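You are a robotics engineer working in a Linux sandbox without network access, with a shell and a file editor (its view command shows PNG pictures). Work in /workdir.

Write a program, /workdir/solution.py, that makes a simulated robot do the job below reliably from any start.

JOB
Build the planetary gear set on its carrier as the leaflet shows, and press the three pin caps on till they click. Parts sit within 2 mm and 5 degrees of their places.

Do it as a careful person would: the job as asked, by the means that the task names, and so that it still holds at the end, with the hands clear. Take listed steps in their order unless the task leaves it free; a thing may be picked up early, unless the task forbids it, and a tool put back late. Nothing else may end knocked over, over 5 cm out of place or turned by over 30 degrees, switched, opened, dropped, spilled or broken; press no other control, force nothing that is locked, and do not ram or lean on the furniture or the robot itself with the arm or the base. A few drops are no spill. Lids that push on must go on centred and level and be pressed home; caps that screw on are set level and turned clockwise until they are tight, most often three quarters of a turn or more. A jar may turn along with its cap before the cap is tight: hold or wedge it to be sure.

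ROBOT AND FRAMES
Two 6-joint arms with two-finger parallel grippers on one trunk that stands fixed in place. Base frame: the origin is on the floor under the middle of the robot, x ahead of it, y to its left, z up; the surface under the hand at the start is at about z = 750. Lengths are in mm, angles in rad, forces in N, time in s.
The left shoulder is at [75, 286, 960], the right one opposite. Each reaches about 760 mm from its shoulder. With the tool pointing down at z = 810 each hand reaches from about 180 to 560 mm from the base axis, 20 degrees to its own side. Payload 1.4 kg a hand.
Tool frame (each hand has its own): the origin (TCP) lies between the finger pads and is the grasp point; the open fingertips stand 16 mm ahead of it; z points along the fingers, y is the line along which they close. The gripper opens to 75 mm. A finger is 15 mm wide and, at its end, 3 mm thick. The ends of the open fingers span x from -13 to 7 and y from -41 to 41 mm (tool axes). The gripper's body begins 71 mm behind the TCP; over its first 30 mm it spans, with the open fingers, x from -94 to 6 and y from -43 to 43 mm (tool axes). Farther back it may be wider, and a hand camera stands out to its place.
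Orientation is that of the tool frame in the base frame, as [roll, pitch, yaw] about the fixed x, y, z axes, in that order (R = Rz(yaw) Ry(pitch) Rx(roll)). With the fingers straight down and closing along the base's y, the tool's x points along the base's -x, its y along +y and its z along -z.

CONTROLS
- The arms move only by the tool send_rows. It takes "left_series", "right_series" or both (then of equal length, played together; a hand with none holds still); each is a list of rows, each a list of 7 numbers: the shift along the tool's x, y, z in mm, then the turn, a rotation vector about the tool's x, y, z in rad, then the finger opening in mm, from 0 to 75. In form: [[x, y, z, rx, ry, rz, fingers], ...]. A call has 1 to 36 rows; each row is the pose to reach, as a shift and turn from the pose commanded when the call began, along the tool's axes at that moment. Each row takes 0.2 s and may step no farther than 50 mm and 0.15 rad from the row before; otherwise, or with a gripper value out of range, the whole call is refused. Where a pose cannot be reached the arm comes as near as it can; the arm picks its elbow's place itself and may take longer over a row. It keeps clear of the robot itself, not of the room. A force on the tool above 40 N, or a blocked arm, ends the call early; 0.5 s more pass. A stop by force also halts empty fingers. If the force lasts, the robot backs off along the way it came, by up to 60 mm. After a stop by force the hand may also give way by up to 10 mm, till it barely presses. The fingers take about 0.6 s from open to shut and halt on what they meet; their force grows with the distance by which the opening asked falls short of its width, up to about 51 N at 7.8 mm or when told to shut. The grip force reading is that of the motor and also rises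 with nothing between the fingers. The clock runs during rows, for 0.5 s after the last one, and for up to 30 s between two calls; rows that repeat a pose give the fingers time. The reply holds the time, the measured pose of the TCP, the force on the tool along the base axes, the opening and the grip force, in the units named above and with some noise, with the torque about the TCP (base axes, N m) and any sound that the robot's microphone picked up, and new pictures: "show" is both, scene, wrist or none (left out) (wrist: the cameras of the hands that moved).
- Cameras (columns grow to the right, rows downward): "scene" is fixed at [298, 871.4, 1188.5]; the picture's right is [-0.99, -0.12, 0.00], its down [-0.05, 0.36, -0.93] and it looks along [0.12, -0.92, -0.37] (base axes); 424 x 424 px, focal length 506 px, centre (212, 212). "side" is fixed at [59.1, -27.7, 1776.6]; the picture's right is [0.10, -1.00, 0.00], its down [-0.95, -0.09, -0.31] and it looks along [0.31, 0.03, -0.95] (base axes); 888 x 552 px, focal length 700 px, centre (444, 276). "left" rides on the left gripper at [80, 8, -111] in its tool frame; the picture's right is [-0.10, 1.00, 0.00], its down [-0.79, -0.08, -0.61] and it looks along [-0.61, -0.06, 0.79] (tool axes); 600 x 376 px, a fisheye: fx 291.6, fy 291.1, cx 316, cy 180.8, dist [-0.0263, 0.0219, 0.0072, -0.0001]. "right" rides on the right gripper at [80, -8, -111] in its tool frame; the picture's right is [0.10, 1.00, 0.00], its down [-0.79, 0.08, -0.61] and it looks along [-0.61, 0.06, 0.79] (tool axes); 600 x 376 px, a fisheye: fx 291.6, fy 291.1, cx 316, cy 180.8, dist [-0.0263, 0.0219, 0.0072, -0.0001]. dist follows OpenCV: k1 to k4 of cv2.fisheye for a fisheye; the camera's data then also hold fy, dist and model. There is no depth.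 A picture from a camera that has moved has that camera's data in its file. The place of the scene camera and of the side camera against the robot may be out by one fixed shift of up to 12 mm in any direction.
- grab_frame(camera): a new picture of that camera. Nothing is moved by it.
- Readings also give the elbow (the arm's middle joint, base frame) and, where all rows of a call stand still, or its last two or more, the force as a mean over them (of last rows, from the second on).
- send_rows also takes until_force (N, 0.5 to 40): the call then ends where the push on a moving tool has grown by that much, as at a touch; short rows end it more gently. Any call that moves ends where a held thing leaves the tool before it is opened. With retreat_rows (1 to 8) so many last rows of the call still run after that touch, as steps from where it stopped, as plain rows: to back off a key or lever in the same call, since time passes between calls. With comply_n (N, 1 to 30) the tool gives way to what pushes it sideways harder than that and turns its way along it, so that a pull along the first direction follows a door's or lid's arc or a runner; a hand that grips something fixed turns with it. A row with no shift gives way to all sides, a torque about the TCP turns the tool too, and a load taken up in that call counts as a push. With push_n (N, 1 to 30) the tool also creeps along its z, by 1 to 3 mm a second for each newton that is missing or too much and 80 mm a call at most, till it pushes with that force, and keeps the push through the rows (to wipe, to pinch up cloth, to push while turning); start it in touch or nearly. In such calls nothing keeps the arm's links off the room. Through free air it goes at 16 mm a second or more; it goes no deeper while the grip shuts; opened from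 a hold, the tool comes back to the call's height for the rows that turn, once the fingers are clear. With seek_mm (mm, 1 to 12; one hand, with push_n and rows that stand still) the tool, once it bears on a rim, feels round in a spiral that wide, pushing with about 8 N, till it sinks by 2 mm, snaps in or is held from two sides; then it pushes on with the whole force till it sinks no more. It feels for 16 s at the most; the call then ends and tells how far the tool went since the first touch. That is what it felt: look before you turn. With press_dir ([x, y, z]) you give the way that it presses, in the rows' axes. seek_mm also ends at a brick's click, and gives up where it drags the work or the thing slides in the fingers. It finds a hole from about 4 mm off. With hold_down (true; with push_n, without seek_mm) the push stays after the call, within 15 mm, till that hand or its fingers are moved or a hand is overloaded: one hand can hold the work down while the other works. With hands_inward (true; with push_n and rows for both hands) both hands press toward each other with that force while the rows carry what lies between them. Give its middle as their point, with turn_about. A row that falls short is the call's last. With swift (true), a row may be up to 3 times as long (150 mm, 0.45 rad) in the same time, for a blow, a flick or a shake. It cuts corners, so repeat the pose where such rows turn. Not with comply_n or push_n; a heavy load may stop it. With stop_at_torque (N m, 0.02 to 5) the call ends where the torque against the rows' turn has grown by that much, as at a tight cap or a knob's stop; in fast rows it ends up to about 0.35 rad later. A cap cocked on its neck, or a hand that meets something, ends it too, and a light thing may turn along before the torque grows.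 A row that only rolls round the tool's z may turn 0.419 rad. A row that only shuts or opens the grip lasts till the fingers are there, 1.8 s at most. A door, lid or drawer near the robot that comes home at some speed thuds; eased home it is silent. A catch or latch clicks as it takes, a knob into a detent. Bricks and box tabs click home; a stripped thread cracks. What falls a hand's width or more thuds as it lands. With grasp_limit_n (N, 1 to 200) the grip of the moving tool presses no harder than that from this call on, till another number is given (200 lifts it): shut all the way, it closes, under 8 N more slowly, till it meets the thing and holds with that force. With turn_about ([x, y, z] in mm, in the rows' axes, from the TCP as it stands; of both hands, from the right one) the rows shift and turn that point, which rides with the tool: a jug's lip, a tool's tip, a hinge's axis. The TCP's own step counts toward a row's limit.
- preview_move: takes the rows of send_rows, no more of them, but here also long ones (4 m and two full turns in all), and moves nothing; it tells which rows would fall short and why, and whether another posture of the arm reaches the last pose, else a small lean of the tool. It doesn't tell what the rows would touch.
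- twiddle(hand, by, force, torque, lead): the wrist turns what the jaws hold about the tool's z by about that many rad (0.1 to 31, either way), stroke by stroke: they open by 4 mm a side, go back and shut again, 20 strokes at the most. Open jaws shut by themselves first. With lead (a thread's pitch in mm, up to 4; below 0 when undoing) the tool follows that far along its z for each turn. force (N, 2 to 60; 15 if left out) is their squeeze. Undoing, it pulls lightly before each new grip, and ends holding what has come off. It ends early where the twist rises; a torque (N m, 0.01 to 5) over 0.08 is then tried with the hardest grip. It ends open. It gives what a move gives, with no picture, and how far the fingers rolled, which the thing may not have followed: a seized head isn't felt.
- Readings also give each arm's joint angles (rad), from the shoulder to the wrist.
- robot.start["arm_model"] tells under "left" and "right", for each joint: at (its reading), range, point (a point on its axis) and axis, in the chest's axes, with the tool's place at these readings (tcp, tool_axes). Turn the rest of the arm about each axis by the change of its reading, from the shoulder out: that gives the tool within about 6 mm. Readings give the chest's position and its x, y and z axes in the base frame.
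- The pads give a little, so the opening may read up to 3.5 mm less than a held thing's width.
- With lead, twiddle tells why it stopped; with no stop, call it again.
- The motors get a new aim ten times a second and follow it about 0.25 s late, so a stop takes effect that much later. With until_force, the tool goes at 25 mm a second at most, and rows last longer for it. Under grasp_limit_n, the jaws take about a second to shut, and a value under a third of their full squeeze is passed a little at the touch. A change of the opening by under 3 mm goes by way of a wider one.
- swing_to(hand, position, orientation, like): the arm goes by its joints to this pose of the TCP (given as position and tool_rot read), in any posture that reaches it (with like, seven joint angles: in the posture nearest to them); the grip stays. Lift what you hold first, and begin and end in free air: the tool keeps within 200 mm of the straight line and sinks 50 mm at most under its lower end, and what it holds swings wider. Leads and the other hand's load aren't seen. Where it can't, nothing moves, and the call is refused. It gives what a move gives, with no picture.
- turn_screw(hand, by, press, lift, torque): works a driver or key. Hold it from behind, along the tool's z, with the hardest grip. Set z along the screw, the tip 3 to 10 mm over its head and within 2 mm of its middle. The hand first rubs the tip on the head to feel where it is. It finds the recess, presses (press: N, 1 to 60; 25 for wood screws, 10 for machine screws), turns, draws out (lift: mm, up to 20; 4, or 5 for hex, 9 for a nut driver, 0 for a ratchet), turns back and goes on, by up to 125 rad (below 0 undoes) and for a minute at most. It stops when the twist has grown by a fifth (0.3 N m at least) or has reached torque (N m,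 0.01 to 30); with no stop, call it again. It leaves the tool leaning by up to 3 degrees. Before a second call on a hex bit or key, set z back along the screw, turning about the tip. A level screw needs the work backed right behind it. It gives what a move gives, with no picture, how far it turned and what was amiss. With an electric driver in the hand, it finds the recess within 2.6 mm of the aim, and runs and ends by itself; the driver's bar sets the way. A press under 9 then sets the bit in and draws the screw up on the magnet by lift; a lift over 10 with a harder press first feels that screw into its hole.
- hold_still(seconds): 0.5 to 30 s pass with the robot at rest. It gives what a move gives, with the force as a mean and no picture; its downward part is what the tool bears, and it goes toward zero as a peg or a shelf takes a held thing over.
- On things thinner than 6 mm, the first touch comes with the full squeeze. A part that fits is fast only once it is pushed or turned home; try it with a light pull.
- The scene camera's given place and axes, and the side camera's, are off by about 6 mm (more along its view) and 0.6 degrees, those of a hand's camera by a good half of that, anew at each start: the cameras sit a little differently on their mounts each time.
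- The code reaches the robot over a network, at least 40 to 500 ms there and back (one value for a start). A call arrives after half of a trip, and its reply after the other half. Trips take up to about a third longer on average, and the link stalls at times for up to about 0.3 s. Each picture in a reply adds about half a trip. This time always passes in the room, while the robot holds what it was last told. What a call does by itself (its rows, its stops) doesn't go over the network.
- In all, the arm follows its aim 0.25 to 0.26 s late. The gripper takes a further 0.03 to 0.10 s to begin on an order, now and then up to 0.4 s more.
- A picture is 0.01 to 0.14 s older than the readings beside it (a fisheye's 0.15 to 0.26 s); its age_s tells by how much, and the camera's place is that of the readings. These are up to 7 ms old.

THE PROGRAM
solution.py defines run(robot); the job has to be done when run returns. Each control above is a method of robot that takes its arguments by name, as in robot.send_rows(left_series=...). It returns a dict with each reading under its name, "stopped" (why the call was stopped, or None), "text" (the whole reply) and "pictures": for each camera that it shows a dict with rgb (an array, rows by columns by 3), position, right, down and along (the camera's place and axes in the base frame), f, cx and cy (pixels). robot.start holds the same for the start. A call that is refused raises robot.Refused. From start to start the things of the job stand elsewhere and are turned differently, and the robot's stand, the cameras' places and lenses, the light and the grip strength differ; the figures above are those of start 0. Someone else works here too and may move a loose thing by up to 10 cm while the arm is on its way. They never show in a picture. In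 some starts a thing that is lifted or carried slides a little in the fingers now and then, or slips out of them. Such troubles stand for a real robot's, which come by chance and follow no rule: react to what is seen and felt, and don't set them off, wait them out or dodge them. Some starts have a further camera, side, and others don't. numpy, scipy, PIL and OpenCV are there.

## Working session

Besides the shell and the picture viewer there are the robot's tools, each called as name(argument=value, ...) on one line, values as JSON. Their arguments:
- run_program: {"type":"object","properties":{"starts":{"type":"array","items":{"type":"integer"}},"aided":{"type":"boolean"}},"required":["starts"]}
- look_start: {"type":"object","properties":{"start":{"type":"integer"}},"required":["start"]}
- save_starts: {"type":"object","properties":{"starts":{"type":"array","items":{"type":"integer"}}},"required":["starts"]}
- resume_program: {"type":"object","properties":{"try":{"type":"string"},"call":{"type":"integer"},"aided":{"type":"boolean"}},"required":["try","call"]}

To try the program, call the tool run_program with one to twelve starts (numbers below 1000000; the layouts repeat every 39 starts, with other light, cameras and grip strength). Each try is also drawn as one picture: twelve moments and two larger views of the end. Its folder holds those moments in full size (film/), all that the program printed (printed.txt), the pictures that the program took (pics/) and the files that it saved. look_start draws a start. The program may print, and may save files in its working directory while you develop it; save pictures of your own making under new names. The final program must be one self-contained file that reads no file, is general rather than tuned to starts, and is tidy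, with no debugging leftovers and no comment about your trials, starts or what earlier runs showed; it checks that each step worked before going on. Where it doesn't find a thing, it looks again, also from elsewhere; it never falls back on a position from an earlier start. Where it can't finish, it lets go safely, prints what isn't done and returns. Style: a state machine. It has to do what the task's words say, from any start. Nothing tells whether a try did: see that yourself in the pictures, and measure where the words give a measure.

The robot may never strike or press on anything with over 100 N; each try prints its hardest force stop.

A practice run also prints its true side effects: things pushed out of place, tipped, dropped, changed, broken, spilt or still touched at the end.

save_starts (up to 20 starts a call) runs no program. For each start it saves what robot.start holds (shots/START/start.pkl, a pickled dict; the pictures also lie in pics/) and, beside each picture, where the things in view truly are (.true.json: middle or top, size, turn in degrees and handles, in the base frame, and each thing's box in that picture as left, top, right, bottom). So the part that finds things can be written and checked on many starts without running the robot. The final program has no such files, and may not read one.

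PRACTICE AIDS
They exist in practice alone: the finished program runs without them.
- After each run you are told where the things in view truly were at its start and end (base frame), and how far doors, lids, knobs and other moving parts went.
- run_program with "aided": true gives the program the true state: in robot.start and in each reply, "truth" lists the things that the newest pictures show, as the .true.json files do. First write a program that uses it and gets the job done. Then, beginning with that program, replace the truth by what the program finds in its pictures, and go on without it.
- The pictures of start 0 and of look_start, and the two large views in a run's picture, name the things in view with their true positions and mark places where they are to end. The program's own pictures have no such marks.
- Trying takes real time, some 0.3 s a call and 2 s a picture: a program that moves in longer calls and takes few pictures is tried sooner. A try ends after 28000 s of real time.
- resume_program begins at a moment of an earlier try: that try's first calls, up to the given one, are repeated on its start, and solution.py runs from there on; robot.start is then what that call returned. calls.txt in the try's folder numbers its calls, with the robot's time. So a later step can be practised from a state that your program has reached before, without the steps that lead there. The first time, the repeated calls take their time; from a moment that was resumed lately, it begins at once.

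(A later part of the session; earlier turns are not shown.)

```bash
cd /workdir && cat src/10_base.py src/50_arm.py
```

```text
"""Build the planetary gear set on its carrier and press the three pin caps home.

The hand cameras find the parts and, as a by-product, calibrate the arms. Every part
is picked, measured in the fingers, lined up with the carrier in the same picture,
lowered by touch and checked. Lengths are in mm, angles in rad, forces in N.
"""
from dataclasses import dataclass, field, replace
from itertools import islice, product

import cv2
import numpy as np
from scipy.spatial.transform import Rotation

HANDS = ("left", "right")
TABLE = 750.0
UP = np.array([0.0, 0.0, 1.0])
DEG = np.pi / 180
FULL_OPEN = 75.0
SAFE_HEIGHT = 872.0                         # of the empty tool while it travels
FINGERTIP = np.array([7.0, 0.0, 16.0])      # the fingers' leading corner, tool frame


# ---------------------------------------------------------------- rigid motions

def frame(axes=np.eye(3), at=(0, 0, 0)):
    pose = np.eye(4)
    pose[:3, :3], pose[:3, 3] = axes, at
    return pose


def spin(vector):
    return cv2.Rodrigues(np.asarray(vector, float))[0]


def upright(at, yaw=0.0):
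    return frame(spin(yaw * UP), at)


def inverse(pose):
    return frame(pose[:3, :3].T, -pose[:3, :3].T @ pose[:3, 3])


def carry(pose, points):
    return np.asarray(points, float) @ pose[:3, :3].T + pose[:3, 3]


def nudged(pose, change):
    """The pose shifted by change[:3] and turned on the spot by change[3:], in outer axes."""
    return frame(spin(change[3:]) @ pose[:3, :3], pose[:3, 3] + change[:3])


def raised(pose, height):
    return frame(pose[:3, :3], pose[:3, 3] + height * UP)


def change_to(goal, pose):
    """The change that nudges pose onto goal."""
    turn = Rotation.from_matrix(goal[:3, :3] @ pose[:3, :3].T).as_rotvec()
    return np.r_[goal[:3, 3] - pose[:3, 3], turn]


def stride(goal, pose, pace):
    """How many rows it takes from a pose to goal."""
    change = change_to(goal, pose)
    return max(length(change[:3]) / pace, length(change[3:]) / 0.1)


def straight(start, goal, pace):
    """The rows' poses from start to goal."""
    count = int(stride(goal, start, pace)) + 1
    return [nudged(start, change_to(goal, start) * k / count) for k in range(1, count + 1)]


def lever(offsets):
    """How points at these offsets from a pose's origin move with a change of the pose."""
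    offsets = np.atleast_2d(offsets)
    turning = np.cross(np.eye(3), offsets[:, None]).transpose(0, 2, 1)
    return np.concatenate([np.broadcast_to(np.eye(3), turning.shape), turning], 2)


def tool_axes(heading, lean):
    """Fingers down and closing level, their tips leaning towards the heading."""
    return spin(heading * UP) @ spin([0, -lean, 0]) @ np.diag([-1.0, 1, -1])


def yaw_of(pose):
    return np.arctan2(pose[1, 0] - pose[0, 1], pose[0, 0] + pose[1, 1])


def tilt_of(pose):
    return np.arccos(np.clip(pose[2, 2], -1, 1))


def turn_from_upright(axis):
    return unit(np.cross(UP, axis)) * np.arccos(np.clip(axis[2], -1, 1))


def wrapped(angle, period=2 * np.pi):
    return (angle + period / 2) % period - period / 2


def polar(radius, angle, z=0.0):
    return np.stack(np.broadcast_arrays(radius * np.cos(angle), radius * np.sin(angle), z), -1)


def length(vectors):
    return np.sqrt(np.einsum("...i,...i", vectors, vectors))


def unit(vectors):
    return vectors / (length(vectors)[..., None] + 1e-12)


class Chain:
    """An arm's kinematics as its motors read them."""
    JOINTS = [0, 1, 3, 4, 5, 6]

    def __init__(self, start, hand):
        model = start["arm_model"][hand]
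        chest = np.round(start["chest position"], -1)
        self.axes = unit(np.array(model["axis"], float)[self.JOINTS])
        self.points = np.array(model["point"])[self.JOINTS] + chest
        self.home = np.array(model["at"])[self.JOINTS]
        self.limits = np.array(model["range"])[self.JOINTS]
        axes = Rotation.from_matrix(np.array(model["tool_axes"]).T).as_matrix()
        self.tool = frame(axes, model["tcp"] + chest)
        self.base = self.points[0]

    def forward(self, angles):
        """The tool's pose and the matrix of its changes with the joint angles."""
        pose, axes, points = np.eye(4), [], []
        for axis, point, turn in zip(self.axes, self.points, angles - self.home):
            axes.append(pose[:3, :3] @ axis)
            points.append(carry(pose, point))
            turned = spin(axis * turn)
            pose = pose @ frame(turned, point - turned @ point)
        pose = pose @ self.tool
        return pose, np.vstack([np.cross(axes, pose[:3, 3] - points).T, np.transpose(axes)])

    def solve(self, goal, guess=None):
        """Joint angles for a tool pose, or None if there are none."""
        if guess is None:
            out = carry(goal, [-44, 0, -240]) - self.base
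            bearing, heading = np.arctan2(out[1], out[0]), np.arctan2(goal[1, 1], goal[0, 1]) - np.pi / 2
            guess = [-bearing, 0.5, 1.6, 0.8, np.pi / 2, wrapped(heading - bearing)]
        angles = np.array(guess, float)
        for _ in range(16):
            pose, slopes = self.forward(angles)
            step = np.linalg.solve(slopes, change_to(goal, pose))
            angles += step / max(1.0, np.abs(step).max() / 0.4)
            if np.abs(step).max() < 1e-4:
                return wrapped(angles)
            angles[2] = max(angles[2], 0.1)
        return None

    def slack(self, angles):
        """How far the joints are from their limits and the elbow from straight."""
        if angles is None:
            return -1.0
        return min((angles - self.limits[:, 0]).min(), (self.limits[:, 1] - angles).min(), angles[2] - 0.35)


# ---------------------------------------------------------------- an arm

STAND_FRONT, STAND_TOP = 165.0, 864.0      # the robot keeps its hands this far from the slab under its arms
SHOULDER_ROOM = 70.0                       # and this far from the axis of their own shoulder
OPEN_HAND = hand_points(FULL_OPEN)


def under_stand(reading):
    """By how much a tool pose would have to rise for the hand to keep clear of the robot's stand."""
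    points = carry(reading, OPEN_HAND)
    return np.max(STAND_TOP - points[points[:, 0] < STAND_FRONT, 2], initial=0.0)


class Setback(Exception):
    """A step did not work out; it may be tried again."""


class Arm:
    """One arm, moved by true poses: its readings corrected by the world's calibration."""

    def __init__(self, robot, hand, world):
        self.robot, self.hand, self.world = robot, hand, world
        self.chain = Chain(robot.start, hand)
        self.drift, self.free_force, self.sway_angle, self.clicks = np.zeros(6), 0.0, 0.0, 0
        self._note(robot.start)
        self.aim, self.order, self.barred = self.reading, FULL_OPEN, []
        lens = robot.start["pictures"][hand]
        axes = Rotation.from_matrix(np.transpose([lens["right"], lens["down"], lens["along"]])).as_matrix()
        self.given_mount = world.mounts[hand] = inverse(self.reading) @ frame(axes, lens["position"])

    def _note(self, reply):
        axes = Rotation.from_euler("xyz", reply[self.hand + "_tool_rot"]).as_matrix()
        self.reading = frame(axes, reply[self.hand + "_position"])
        self.angles = np.array(reply[self.hand + "_joint angles"])[Chain.JOINTS]
        self.opening = reply[self.hand + "_width"]
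        self.force = np.array(reply[self.hand + "_contact_force"])
        self.clicks += any(word in str(reply.get("heard", "")) for word in ("snap", "click"))

    def effects(self, angles):
        """How the errors of joints, base and tool change the tool's pose."""
        pose, by_joints = self.chain.forward(angles)
        by_base = np.vstack([lever(pose[:3, 3] - self.chain.base)[0], np.eye(6)[3:]])
        return np.hstack([by_joints, by_base, np.kron(np.eye(2), pose[:3, :3])])

    def error(self, angles):
        return self.effects(angles) @ self.world.errors[self.hand] + self.drift

    @property
    def pose(self):
        return nudged(self.reading, self.error(self.angles))

    def angles_for(self, goal):
        """The joint readings at which the tool is truly at goal, or None."""
        angles = self.chain.solve(goal)
        for _ in range(2):
            if angles is not None:
                angles = self.chain.solve(nudged(goal, -self.error(angles)), angles)
        return angles

    def slack(self, goal):
        return self.chain.slack(self.angles_for(goal))

    def reaches(self, goal, slack):
        """Whether the tool gets there with the hand clear of the robot's stand and of the arm's own shoulder."""
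        if self.slack(goal) < slack or any(stride(goal, barred, 10) < 2 for barred in self.barred):
            return False
        reading = self.reading_for(goal)
        return not under_stand(reading) and length((carry(reading, OPEN_HAND) - self.chain.base)[:, :2]).min() > SHOULDER_ROOM

    def overhead(self, pose, height):
        """The joint readings for a pose raised to a height, and drawn in if that is too far; or None."""
        inwards = unit((self.chain.base - pose[:3, 3]) * [1, 1, 0])
        for back in (0, 15, 30, 50):
            angles = self.angles_for(nudged(pose, np.r_[back * inwards + max(0.0, height - pose[2, 3]) * UP, 0, 0, 0]))
            if self.chain.slack(angles) > 0.02:
                return angles
        return None

    def reading_for(self, goal):
        angles = self.angles_for(goal)
        if angles is None:
            raise Setback("a pose is out of reach")
        return self.chain.forward(angles)[0]

    def send(self, aims, **options):
        """Play these commanded poses, one to a row, and return the last reply."""
        for first in range(0, len(aims), 36):
            batch = aims[first:first + 36]
            moves = [change_to(inverse(self.aim) @ aim, np.eye(4)) for aim in batch]
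            reply = self.robot.send_rows(**{self.hand + "_series": [[*map(float, move), float(self.order)] for move in moves]},
                                         **options)
            self._note(reply)
            self.aim = batch[-1]
            if reply["stopped"] or "now the measured" in reply["text"] or "out of reach" in reply["text"]:
                self.aim = self.reading
                break
        return reply

    def line_to(self, aim, pace):
        return straight(self.aim, aim, pace)

    def move(self, goal, pace=20):
        """Go straight to a pose."""
        return self.send(self.line_to(self.reading_for(goal), pace))

    def shift(self, offset, pace=10, **options):
        """Go straight by an offset, keeping whatever the command leads the tool by."""
        return self.send(self.line_to(nudged(self.aim, np.r_[offset, 0, 0, 0]), pace), **options)

    def relax(self):
        """Take the load off whatever the tool bears on."""
        self.send(self.line_to(self.reading, 12))

    def wiggle(self, change, sway, twist=0.0, pivot=(0, 0, 0), rows=12):
        """Change the pose, swaying through the middle in ever new directions and twisting about an upright axis.

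        That frees the joints from their friction and lets a part find its way in. The axis
        goes through the pivot, a point in the tool's frame.
        """
        aims = []
        for row in range(1, rows + 1):
            self.sway_angle += 17 * DEG
            aim = nudged(self.aim, change * row / rows)
            axis, aside = carry(aim, pivot), polar(sway * np.sin(row * np.pi / 3), self.sway_angle)
            aims.append(upright(axis + aside, twist * np.sin(2 * np.pi * row / rows)) @ frame(at=-axis) @ aim)
        if self.send(aims)["stopped"]:
            raise Setback("the hand was stopped")

    def descend(self, goal, push=4.0, free=0.0, sway=2.0, twist=0.0, pivot=(0, 0, 0)):
        """Wiggle down to goal, or until the tool bears on something with push newtons.

        Down to the height free over goal it steers; below, the sides are left to what guides
        it. Returns the height over goal at which it ends.
        """
        wanted, lag = self.reading_for(goal), 0.0
        while True:
            miss = change_to(wanted, self.reading)
            height, load = -miss[2], self.force[2] - self.free_force
            if height < 0.8 or lag > 13 + push or (lag > 3 and load > push):
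                return height
            steering = height > free + 0.5 and lag < 5
            change = miss * (0.7 if steering else 0.0)
            change[2] = -np.clip(height - free if steering and height > free + 2.5 else height, 2.5, 7.0)
            self.wiggle(change, sway, twist, pivot)
            lag = max(0.0, lag - change[2] - (wanted[2, 3] + height - self.reading[2, 3]))
            if steering and lag < 2:
                self.free_force += 0.4 * (self.force[2] - self.free_force)
            note("descend", change_to(self.reading, wanted)[:3], change_to(self.reading, wanted)[3:] / DEG, "lead", change_to(self.aim, self.reading)[:3], "lag %.1f" % lag, self.force, "%.1f" % self.free_force)

    def swing(self, stops, pace):
        """The rows' poses from one set of joint readings to another, without a dip and over the stand."""
        poses = [self.chain.forward(angles)[0] for angles in np.linspace(*stops, 81)]
        floor, index = np.linspace(poses[0][2, 3], poses[-1][2, 3], 81), np.arange(81)
        needs = [max(under_stand(pose), z - pose[2, 3]) for pose, z in zip(poses, floor)]
        poses = [raised(pose, np.max(needs - 2.0 * abs(index - k))) for k, pose in enumerate(poses)]
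        rows = np.cumsum([0] + [stride(b, a, pace) for a, b in zip(poses, poses[1:])])
        return [poses[k] for k in np.searchsorted(rows, np.linspace(0, rows[-1], int(rows[-1]) + 2) - 1e-9)]

    def travel(self, goal, height, pace=35):
        """Go to a pose by way of the given height, swinging by the joints up there."""
        if length(self.aim[:3, 3] - self.reading[:3, 3]) > 12:
            self.relax()
        self.drift = np.zeros(6)
        stops = [self.overhead(pose, height) for pose in (self.pose, goal)]
        if any(angles is None for angles in stops):
            raise Setback("the way is out of reach")
        swing = self.swing(stops, pace)
        reply = self.send(self.line_to(swing[0], pace) + swing[1:] + straight(swing[-1], self.reading_for(goal), pace))
        if reply["stopped"]:
            raise Setback(reply["stopped"])
        if length(self.pose[:3, 3] - goal[:3, 3]) > 25:
            self.barred.append(goal)
            raise Setback("the arm did not get there")
        self.free_force = self.force[2]

    def grip(self, opening, **options):
        self.order = float(np.clip(opening, 0, FULL_OPEN))
        return self.send([self.aim] * 2, **options)

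    def look(self):
        """A new picture, and the shot that its sightings go into."""
        return self.view_of(self.send([self.aim], show="wrist")["pictures"][self.hand])

    def view_of(self, picture):
        axes = Rotation.from_matrix(np.transpose([picture["right"], picture["down"], picture["along"]])).as_matrix()
        self.reading = frame(axes, picture["position"]) @ inverse(self.given_mount)
        shot = Shot(self.hand, self.reading, self.effects(self.angles))
        return View(picture, self.pose, self.world.mounts[self.hand], self.opening), shot
```

```bash
cd /workdir && cat src/70_handle.py
```

```text
# ---------------------------------------------------------------- handling a part

SEATED = 4.0                # a part that stops this near its seat is on it
SNAP_LIMIT = 32.0           # the hardest push on a cap
SEARCH = ((0, 0), (0, 0), (1.2, 0), (-1.2, 0), (0.5, 0.9), (-0.5, -0.9), (2.4, 0), (-2.4, 0), (1.2, -0.9), (-1.2, 0.9))


@dataclass
class Load:
    """A part in the fingers."""
    arm: Arm
    kind: Kind
    grip: Grip
    held: np.ndarray        # its pose in the tool's frame

    def still_there(self):
        return self.arm.opening > 4

    def check(self):
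        if not self.still_there():
            raise Setback(f"the {self.kind.name} has slipped out")

    def tool_for(self, grip, pose, height=0.0, turn=0.0):
        """The tool's pose that brings the part to this height over a pose."""
        heading = grip.heading + turn
        if self.kind is SPIDER and pose[2, 3] > TABLE + 1:
            heading -= wrapped(yaw_of(frame(tool_axes(grip.heading, grip.lean)) @ self.held) - yaw_of(pose), 2 * np.pi / 3)
        axes = tool_axes(heading, grip.lean)
        return frame(axes, pose[:3, 3] + height * UP - axes @ self.held[:3, 3])

    def gauge(self):
        """See how the part lies in the fingers while it still stands where it was."""
        view, _ = self.arm.look()
        fit = fit_shape(view, self.kind, view.tool @ self.held, spread_of(2, 0.2, 0.7 * DEG, 2 * DEG), 8)
        moved = change_to(inverse(view.tool) @ fit.pose, self.held)
        note("gauge", moved[:3], moved[3:] / DEG, "%.2f %.2f" % (fit.support, fit.seen)); keep("gauge " + self.kind.name, view, (self.kind, fit.pose, "%.2f" % fit.support))
        if fit.support > 0.25:
            self.held = inverse(view.tool) @ fit.pose

    def watch(self, carrier=None):
        """See whether the part has slid down in the fingers and, in the same picture, where the hand is over the carrier."""
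        self.check()
        view, _ = self.arm.look()
        pose, spread = view.tool @ self.held, spread_of(0.3, 2, 0.7 * DEG, 1 * DEG)
        fits = [fit_shape(view, self.kind, raised(pose, -slide), spread, 2) for slide in (0, 3, 6, 9)]
        fit = max(fits, key=lambda fit: fit.support - 0.12 * (pose[2, 3] - fit.pose[2, 3] > 2))
        items = [(self.kind, fit.pose, "%.2f" % fit.support)]
        note("held", " ".join("%.1f:%.2f" % (f.pose[2, 3] - pose[2, 3], f.support) for f in fits), change_to(fit.pose, pose)[:2], change_to(fit.pose, pose)[3:] / DEG)
        if fit.support > 0.3 and pose[2, 3] - fit.pose[2, 3] > 2:
            self.held = inverse(view.tool) @ fit.pose
            say("SLID")
        if carrier:
            fit = track_carrier(view, carrier, [(view.tool @ self.held, self.kind.solids)])
            items.append((carrier.shape, fit.pose, "%.2f" % fit.support))
            note("carrier", change_to(fit.pose, carrier.pose)[:3], change_to(fit.pose, carrier.pose)[3:] / DEG, "%.2f %.2f" % (fit.support, fit.seen))
            if fit.good(0.3, 0.1):
                follow_turn(self.arm.world, carrier, fit)
                self.arm.drift = self.arm.drift + change_to(carrier.pose @ inverse(fit.pose) @ view.tool, view.tool)
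        keep("held " + self.kind.name, view, *items)

    def release(self):
        self.arm.relax()
        self.arm.grip(max(self.kind.hold.width, self.arm.opening) + 8)


def pick_up(arm, grip, part):
    """Close the fingers on a part where a last look shows it."""
    kind = part.kind
    seen = part.pose if part.perched else upright([*part.place, TABLE], yaw_of(part.pose))
    arm.order = kind.hold.width + 2 * FINGER_ROOM
    arm.travel(raised(grip.pose(seen), kind.height - kind.hold.tips + 17 + 12 * part.aslant), SAFE_HEIGHT)
    if not part.aslant:
        view, _ = arm.look()
        fit = fit_shape(view, kind, seen, spread_of(4, 0.5, 0.5 * DEG, 3 * DEG), 10)
        keep("pre " + kind.name, view, (kind, fit.pose, "%.2f" % fit.support))
        note("pregrasp", kind.name, change_to(fit.pose, seen)[:3], "%.2f %.2f" % (fit.support, fit.seen))
        if fit.support < 0.22:
            raise Setback(f"the {kind.name} is no longer there")
        seen = upright([*fit.pose[:2, 3], seen[2, 3]], yaw_of(fit.pose))
    goal = grip.pose(seen)
    if kind is WASHER:
        left = arm.descend(raised(goal, -6), push=2.5, free=9, sway=1.2) - 6
        note("table touched at %.2f" % left)
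    elif arm.descend(goal, sway=1.5) > 4:
        raise Setback(f"the fingers met something on their way round the {kind.name}")
    load = Load(arm, kind, grip, inverse(arm.pose) @ seen)
    arm.grip(0)
    load.held[1, 3] = grip.side * kind.hold.aside
    if kind is RING:
        load.held[0, 3] = (inverse(goal) @ seen)[0, 3] - 4
    note("gripped", arm.opening, change_to(arm.pose, goal)[:3], "held", load.held[:3, 3])
    if abs(arm.opening - kind.hold.width + 1) > 3.5:
        load.release()
        raise Setback(f"the fingers did not close on the {kind.name}")
    load.gauge()
    return load


def set_down(load, grip, spot):
    """Stand the part on the table. Returns its pose."""
    arm = load.arm
    arm.travel(load.tool_for(grip, spot, 18), grip.carry_height)
    load.watch()
    arm.descend(load.tool_for(grip, spot, -6), push=2.5, free=9, sway=1.2)
    load.check()
    pose = arm.pose @ load.held
    load.release()
    return upright([*pose[:2, 3], TABLE], yaw_of(pose))


def insert(load, grip, carrier, step):
    """Lower the part onto its seat; where it meets something on the way, lift it and try a little aside."""
    arm, kind = load.arm, load.kind
    seat, block = carrier.pose @ upright(step.seat), step.entry - step.seat[2]
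    arm.travel(load.tool_for(grip, seat, block + 19), grip.carry_height)
    load.watch(carrier)
    arm.descend(load.tool_for(grip, seat, block + 8))
    pitch = 2 * np.pi / kind.folds if kind in (PLANET, RING) else 0.0
    for attempt, (ahead, aside) in enumerate(SEARCH):
        load.watch(carrier)
        target = frame(seat[:3, :3], carry(upright(seat[:3, 3], grip.heading), [ahead, aside, 0]))
        goal = load.tool_for(grip, target, -3, wrapped(0.38 * pitch * attempt, pitch or 1))
        if attempt:
            lead = change_to(arm.aim, arm.reading) * [1, 1, 0, 1, 1, 1]
            arm.send(arm.line_to(nudged(arm.reading_for(raised(goal, block + 12)), lead), 6))
        twist = 0.25 * pitch + (1.5 * DEG if kind is SPIDER and block < 18 else 0)
        block = arm.descend(goal, 3.5 + 0.5 * attempt, block + 4, 2.5, twist, load.held[:3, 3]) - 3
        say("  lowered to %.1f" % block, change_to(arm.pose, raised(goal, 3))[:3], arm.force)
        load.check()
        if block < SEATED:
            return
    raise Setback(f"the {kind.name} does not go in")


def press(arm, clicks):
    """Push down until a cap clicks. Returns whether it did."""
    for _ in range(22):
        if arm.clicks > clicks or arm.force[2] - arm.free_force > SNAP_LIMIT:
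            break
        if arm.shift(-4 * UP, 2)["stopped"]:
            break
        note("press", arm.pose[:3, 3], arm.force)
    return arm.clicks > clicks


def press_with_fingertips(arm, grip, seat):
    """Push on a seated cap's top with the shut fingers. Returns whether it clicked."""
    top = raised(grip.pose(seat), CAP.height - CAP.hold.tips)
    arm.move(raised(top, 18), 8)
    arm.grip(0)
    clicks = arm.clicks
    return arm.descend(raised(top, -4), free=9) > 1 and press(arm, clicks)


def height_over_seat(view, carrier, step):
    """How high over its seat a view shows the step's part, or None if it is not there."""
    kind = step.kind
    base = track_carrier(view, carrier, [(carrier.pose @ upright(step.seat), kind.solids)]).pose
    seat, spread = base @ upright(step.seat), spread_of(0.3, 1.5, 0.5 * DEG, 1 * DEG)
    fits = [fit_shape(view, kind, raised(seat, height), spread, 2, [(base, carrier.shape.solids)])
            for height in np.arange(0, step.entry - step.seat[2] + 3, 3.0)]
    best = max(fits, key=lambda fit: fit.support)
    note("seated?", kind.name, " ".join("%.1f:%.2f" % (f.pose[2, 3] - seat[2, 3], f.support) for f in fits))
    keep("after " + kind.name, view, (carrier.shape, base), (kind, best.pose, "%.2f" % best.support))
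    return 0.0
```

```bash
cd /workdir && cat src/80_job.py src/debug.py dev_run.py
```

```text
# ---------------------------------------------------------------- the job

PATIENCE = 10               # setbacks borne in one step
SEARCHES = 3                # surveys of the whole table for one missing part


class Job:
    """The state machine: each state is a method that returns the next one."""

    def __init__(self, robot):
        self.robot, self.world = robot, World()
        self.arms = [Arm(robot, hand, self.world) for hand in HANDS]
        self.parked, self.steps, self.doubts, self.setbacks, self.searches = [], list(LEAFLET), [], 0, 0
        self.carrier = self.part = self.route = self.load = self.lost_at = None

    def run(self):
        state = resumed(self) or self.calibrate
        while state:
            try:
                checkpoint(self, state)
                state = state()
            except (Setback, self.robot.Refused, np.linalg.LinAlgError) as trouble:
                print("Setback:", trouble); note("SETBACK", trouble)
                self.setbacks += 1
                state = self.recover if self.setbacks < PATIENCE + 3 else self.give_up if self.setbacks < PATIENCE + 6 else None

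    @property
    def seat(self):
        return self.carrier.pose @ upright(self.steps[0].seat)

    def park(self, arm):
        if arm not in self.parked:
            side = 1 if arm.hand == "left" else -1
            arm.travel(frame(tool_axes(side * 30 * DEG, 10 * DEG), [280, side * 420, 1000]), SAFE_HEIGHT)
            self.parked.append(arm)

    def use(self, arm):
        """Clear the way for this arm."""
        for other in self.arms:
            if other is not arm:
                self.park(other)
        self.parked = [other for other in self.parked if other is not arm]
        return arm

    def look_at(self, arm, target, distance, askew=0.0):
        """Observe a point from above, if the arm can. Returns the parts that it saw."""
        pose = vantage(arm, target, distance, askew)
        if pose is None:
            return []
        self.use(arm).travel(pose, SAFE_HEIGHT)
        if arm.order < FULL_OPEN:
            arm.grip(FULL_OPEN)
        return observe(arm)

    def all_found(self, kind):
        return sum(part.belief > 1 for part in self.world.of_kind(kind)) >= sum(step.kind is kind for step in self.steps)

    # ------------------------------------------------------------ states

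    def calibrate(self):
        for arm in self.arms:
            self.carrier = calibrate_arm(self.use(arm), self.carrier)
        return self.survey

    def survey(self):
        for arm in reversed(self.arms):
            survey_side(self.use(arm), self.searches)
        for p in sorted(self.world.standing(), key=lambda p: p.kind.name): note("map", p.kind.name, p.pose[:3, 3], "%.1f" % p.belief, p.slant / DEG)
        return self.choose

    def choose(self):
        """Settle on the part for the next step."""
        if not self.steps:
            return self.finish
        if self.setbacks >= PATIENCE:
            return self.give_up
        if self.lost_at is not None:
            return self.search
        for self.part in self.world.of_kind(self.steps[0].kind):
            self.route = plan(self.arms, self.part, self.seat)
            if self.route:
                return self.inspect
        self.searches += 1
        say("SURVEY for", self.steps[0].kind.name)
        return self.survey if self.searches <= SEARCHES else self.give_up

    def search(self):
        """Look round the place where a part was lost."""
        target, self.lost_at = np.array([*self.lost_at, TABLE]), None
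        say("SEARCH", self.steps[0].kind.name, target)
        arm = min(self.arms, key=lambda arm: length(target - arm.chain.base) - 80 * (arm not in self.parked))
        for distance, askew in ((300, 0), (260, 45), (260, -45)):
            if not self.all_found(self.steps[0].kind):
                self.look_at(arm, target, distance, askew * DEG)
        return self.choose

    def inspect(self):
        """Make sure from close by that the part is what and where the map says; a washer's slant takes two views."""
        part, arm, sightings = self.part, self.route.arm, 0
        for askew in (0, 40, -40):
            sightings += part in self.look_at(arm, part.pose[:3, 3], 215, askew * DEG)
            sure = sightings > (part.kind is WASHER) and part.belief > 1.5
            if sure or not part.present:
                break
        note("inspected", part.kind.name, part.pose[:3, 3], "%.1f" % part.belief, part.slant / DEG, sightings)
        self.route = sure and plan(self.arms, part, self.seat)
        if self.route:
            return self.pick
        say("not confirmed", part.kind.name, part.place, "%.1f" % part.belief, sightings)
        part.present, self.lost_at = False, part.place
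        return self.choose

    def pick(self):
        r = self.route
        say("STEP", 15 - len(self.steps), self.part.kind.name, self.part.pose[:3, 3], r.arm.hand, "lean %.0f pick %.0f put %.0f" % (r.pick.lean / DEG, r.pick.heading / DEG, r.put.heading / DEG), "cost %.1f" % r.cost, "" if r.final else "via %s" % r.goal[:2, 3])
        arm, part = self.use(self.route.arm), self.part
        self.world.failures.append((part.place, self.route.pick.heading))
        self.load = pick_up(arm, self.route.pick, part)
        part.present = False
        self.world.mat.vacate(part)
        arm.relax()
        arm.shift(22 * UP, 6)
        self.load.check()
        return self.place if self.route.final else self.set_aside

    def set_aside(self):
        pose = set_down(self.load, self.route.put, self.route.goal)
        self.world.parts.append(Part(self.load.kind, pose, belief=5, handed=True))
        self.load = None
        return self.choose

    def place(self):
        load, arm, step = self.load, self.load.arm, self.steps[0]
        self.world.failures.append((self.seat[:2, 3], self.route.put.heading))
        clicks = arm.clicks
        insert(load, self.route.put, self.carrier, step)
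        clicked = step.kind is CAP and press(arm, clicks)
        load.release()
        self.load = None
        arm.shift((step.entry - step.seat[2] + 20) * UP, 8)
        return self.press_home if step.kind is CAP and not clicked else self.check

    def press_home(self):
        if not any(press_with_fingertips(self.route.arm, self.route.put, self.seat) for _ in range(2)):
            self.doubts.append("a cap was not heard to click")
        self.route.arm.relax()
        self.route.arm.shift(25 * UP, 8)
        return self.check

    def check(self):
        """See that the part has stayed on its seat."""
        step, arm = self.steps[0], self.route.arm
        arm.grip(FULL_OPEN)
        height = height_over_seat(arm.look()[0], self.carrier, step)
        self.carrier.build_on(self.steps.pop(0))
        self.world.failures.clear()
        self.setbacks = self.searches = 0
        return self.choose

    def recover(self):
        """Get a hand that still holds its part rid of it, and begin the step anew."""
        load = self.load
        if load and load.still_there():
            load.arm.relax()
            self.world.mat.refresh(self.world.standing())
            for spot in islice(free_spots(self.world, load.kind, self.part.place), 12):
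                for grip in grips_at(load.arm, load.kind, spot, load.grip.lean, load.grip.side, AROUND, self.world.standing()):
                    self.route = Route(load.arm, load.grip, grip, spot, 0)
                    return self.set_aside
            raise Setback(f"there is no place for the {load.kind.name}")
        if load:
            self.lost_at, self.load = load.arm.pose[:2, 3], None
        return self.choose if self.carrier else self.calibrate

    def give_up(self):
        if self.load:
            load, self.load = self.load, None
            load.arm.descend(raised(load.arm.pose, TABLE - load.arm.pose[2, 3]), free=np.inf)
            load.release()
        return self.finish

    def finish(self):
        for arm in self.arms:
            self.park(arm)


def run(robot):
    job = Job(robot)
    job.run()
    for amiss in [f"a {step.kind.name} is not in its place" for step in job.steps] + job.doubts:
        print("Not done:", amiss)


# ---- development hooks
import pickle, time, io, os
LOG = []
np.set_printoptions(precision=2, suppress=True, linewidth=170)
def bare(lens): return {k: v for k, v in lens.items() if k != 'rgb'}
class Spy:
    def __init__(s, r): s.r = r; s.start = r.start; s.Refused = r.Refused; s.n = 0
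    def __getattr__(s, name):
        f = getattr(s.r, name)
        def call(**kw):
            o = f(**kw); s.n += 1
            for pic in o.get('pictures', {}).values(): pic['sum'] = int(pic['rgb'].sum(dtype=np.int64))
            LOG.append(dict(name=name, kw=kw, o=dict(o, pictures={k: bare(v) for k, v in o.get('pictures', {}).items()}), n=s.n, t=time.time()))
            extra = [l for l in o.get('text', '').split('\n') if not l.startswith(('time:', 'left_', 'right_', 'chest', 'left joints', 'right joints')) and l.strip()]
            if extra: note('   ', {k: v for k, v in kw.items() if 'series' not in k}, ' | '.join(extra)[:200])
            return o
        return call
def _names():
    g = globals(); d = {id(v): k for k, v in g.items() if isinstance(v, (type, Kind)) and k[0] != '_' and getattr(v, '__module__', __name__) == __name__}
    d.update({id(s): ('step', i) for i, s in enumerate(LEAFLET)}); return d
def dump(obj, path):
    names = _names()
    class P(pickle.Pickler):
        def persistent_id(s, o):
            if isinstance(o, Spy): return 'ROBOT'
            return names.get(id(o))
    with open(path, 'wb') as f: P(f, 2).dump(obj)
def load(path, robot=None):
    class U(pickle.Unpickler):
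        def persistent_load(s, k):
            if k == 'ROBOT': return robot
            if isinstance(k, tuple): return LEAFLET[k[1]]
            return globals()[k]
    return U(open(path, 'rb')).load()
VIEWS = []
def keep(tag, view, *items):
    """Remember a view with the shapes fitted in it."""
    VIEWS.append(dict(tag=tag, lens=bare(view.lens), tool=view.tool.copy(), mount=view.mount, opening=view.opening, items=list(items), n=LOG[-1]['n'] if LOG else 0))
def save(**kw): dump(dict(LOG=LOG, VIEWS=VIEWS, **kw), 'log.pkl')
NOTES = []
def note(*a, show=False):
    t = ' '.join(str(x) for x in a); t = '%d %s' % (LOG[-1]['n'] if LOG else 0, t)
    with open('notes.txt', 'a') as f: f.write(t + '\n')
    if show: print(t)
def say(*a): note('*', *a)
CK = None
def checkpoint(job, state):
    note('STATE', state.__name__)
    if state.__name__ in ('choose', 'place'): dump((job, state.__name__), 'ck_%d.pkl' % job.robot.n)
CK = None
def checkpoint(job, state):
    note('STATE', state.__name__)
    if state.__name__ in ('choose', 'place'): dump((job, state.__name__), 'ck_%d.pkl' % job.robot.n)
def resumed(job): return getattr(job, job.resume) if hasattr(job, 'resume') else None
def run(robot):
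    robot = Spy(robot); t = time.time()
    try:
        if CK:
            job, job.resume = load(CK, robot); robot.n = int(CK.split('_')[-1][:-4])
        else:
            job = Job(robot)
        job.run()
    finally:
        save(start=dict(robot.start, pictures={k: bare(v) for k, v in robot.start['pictures'].items()}), world=job.world); print('left to do', len(job.steps), job.doubts, 'real %.0f' % (time.time() - t))
```

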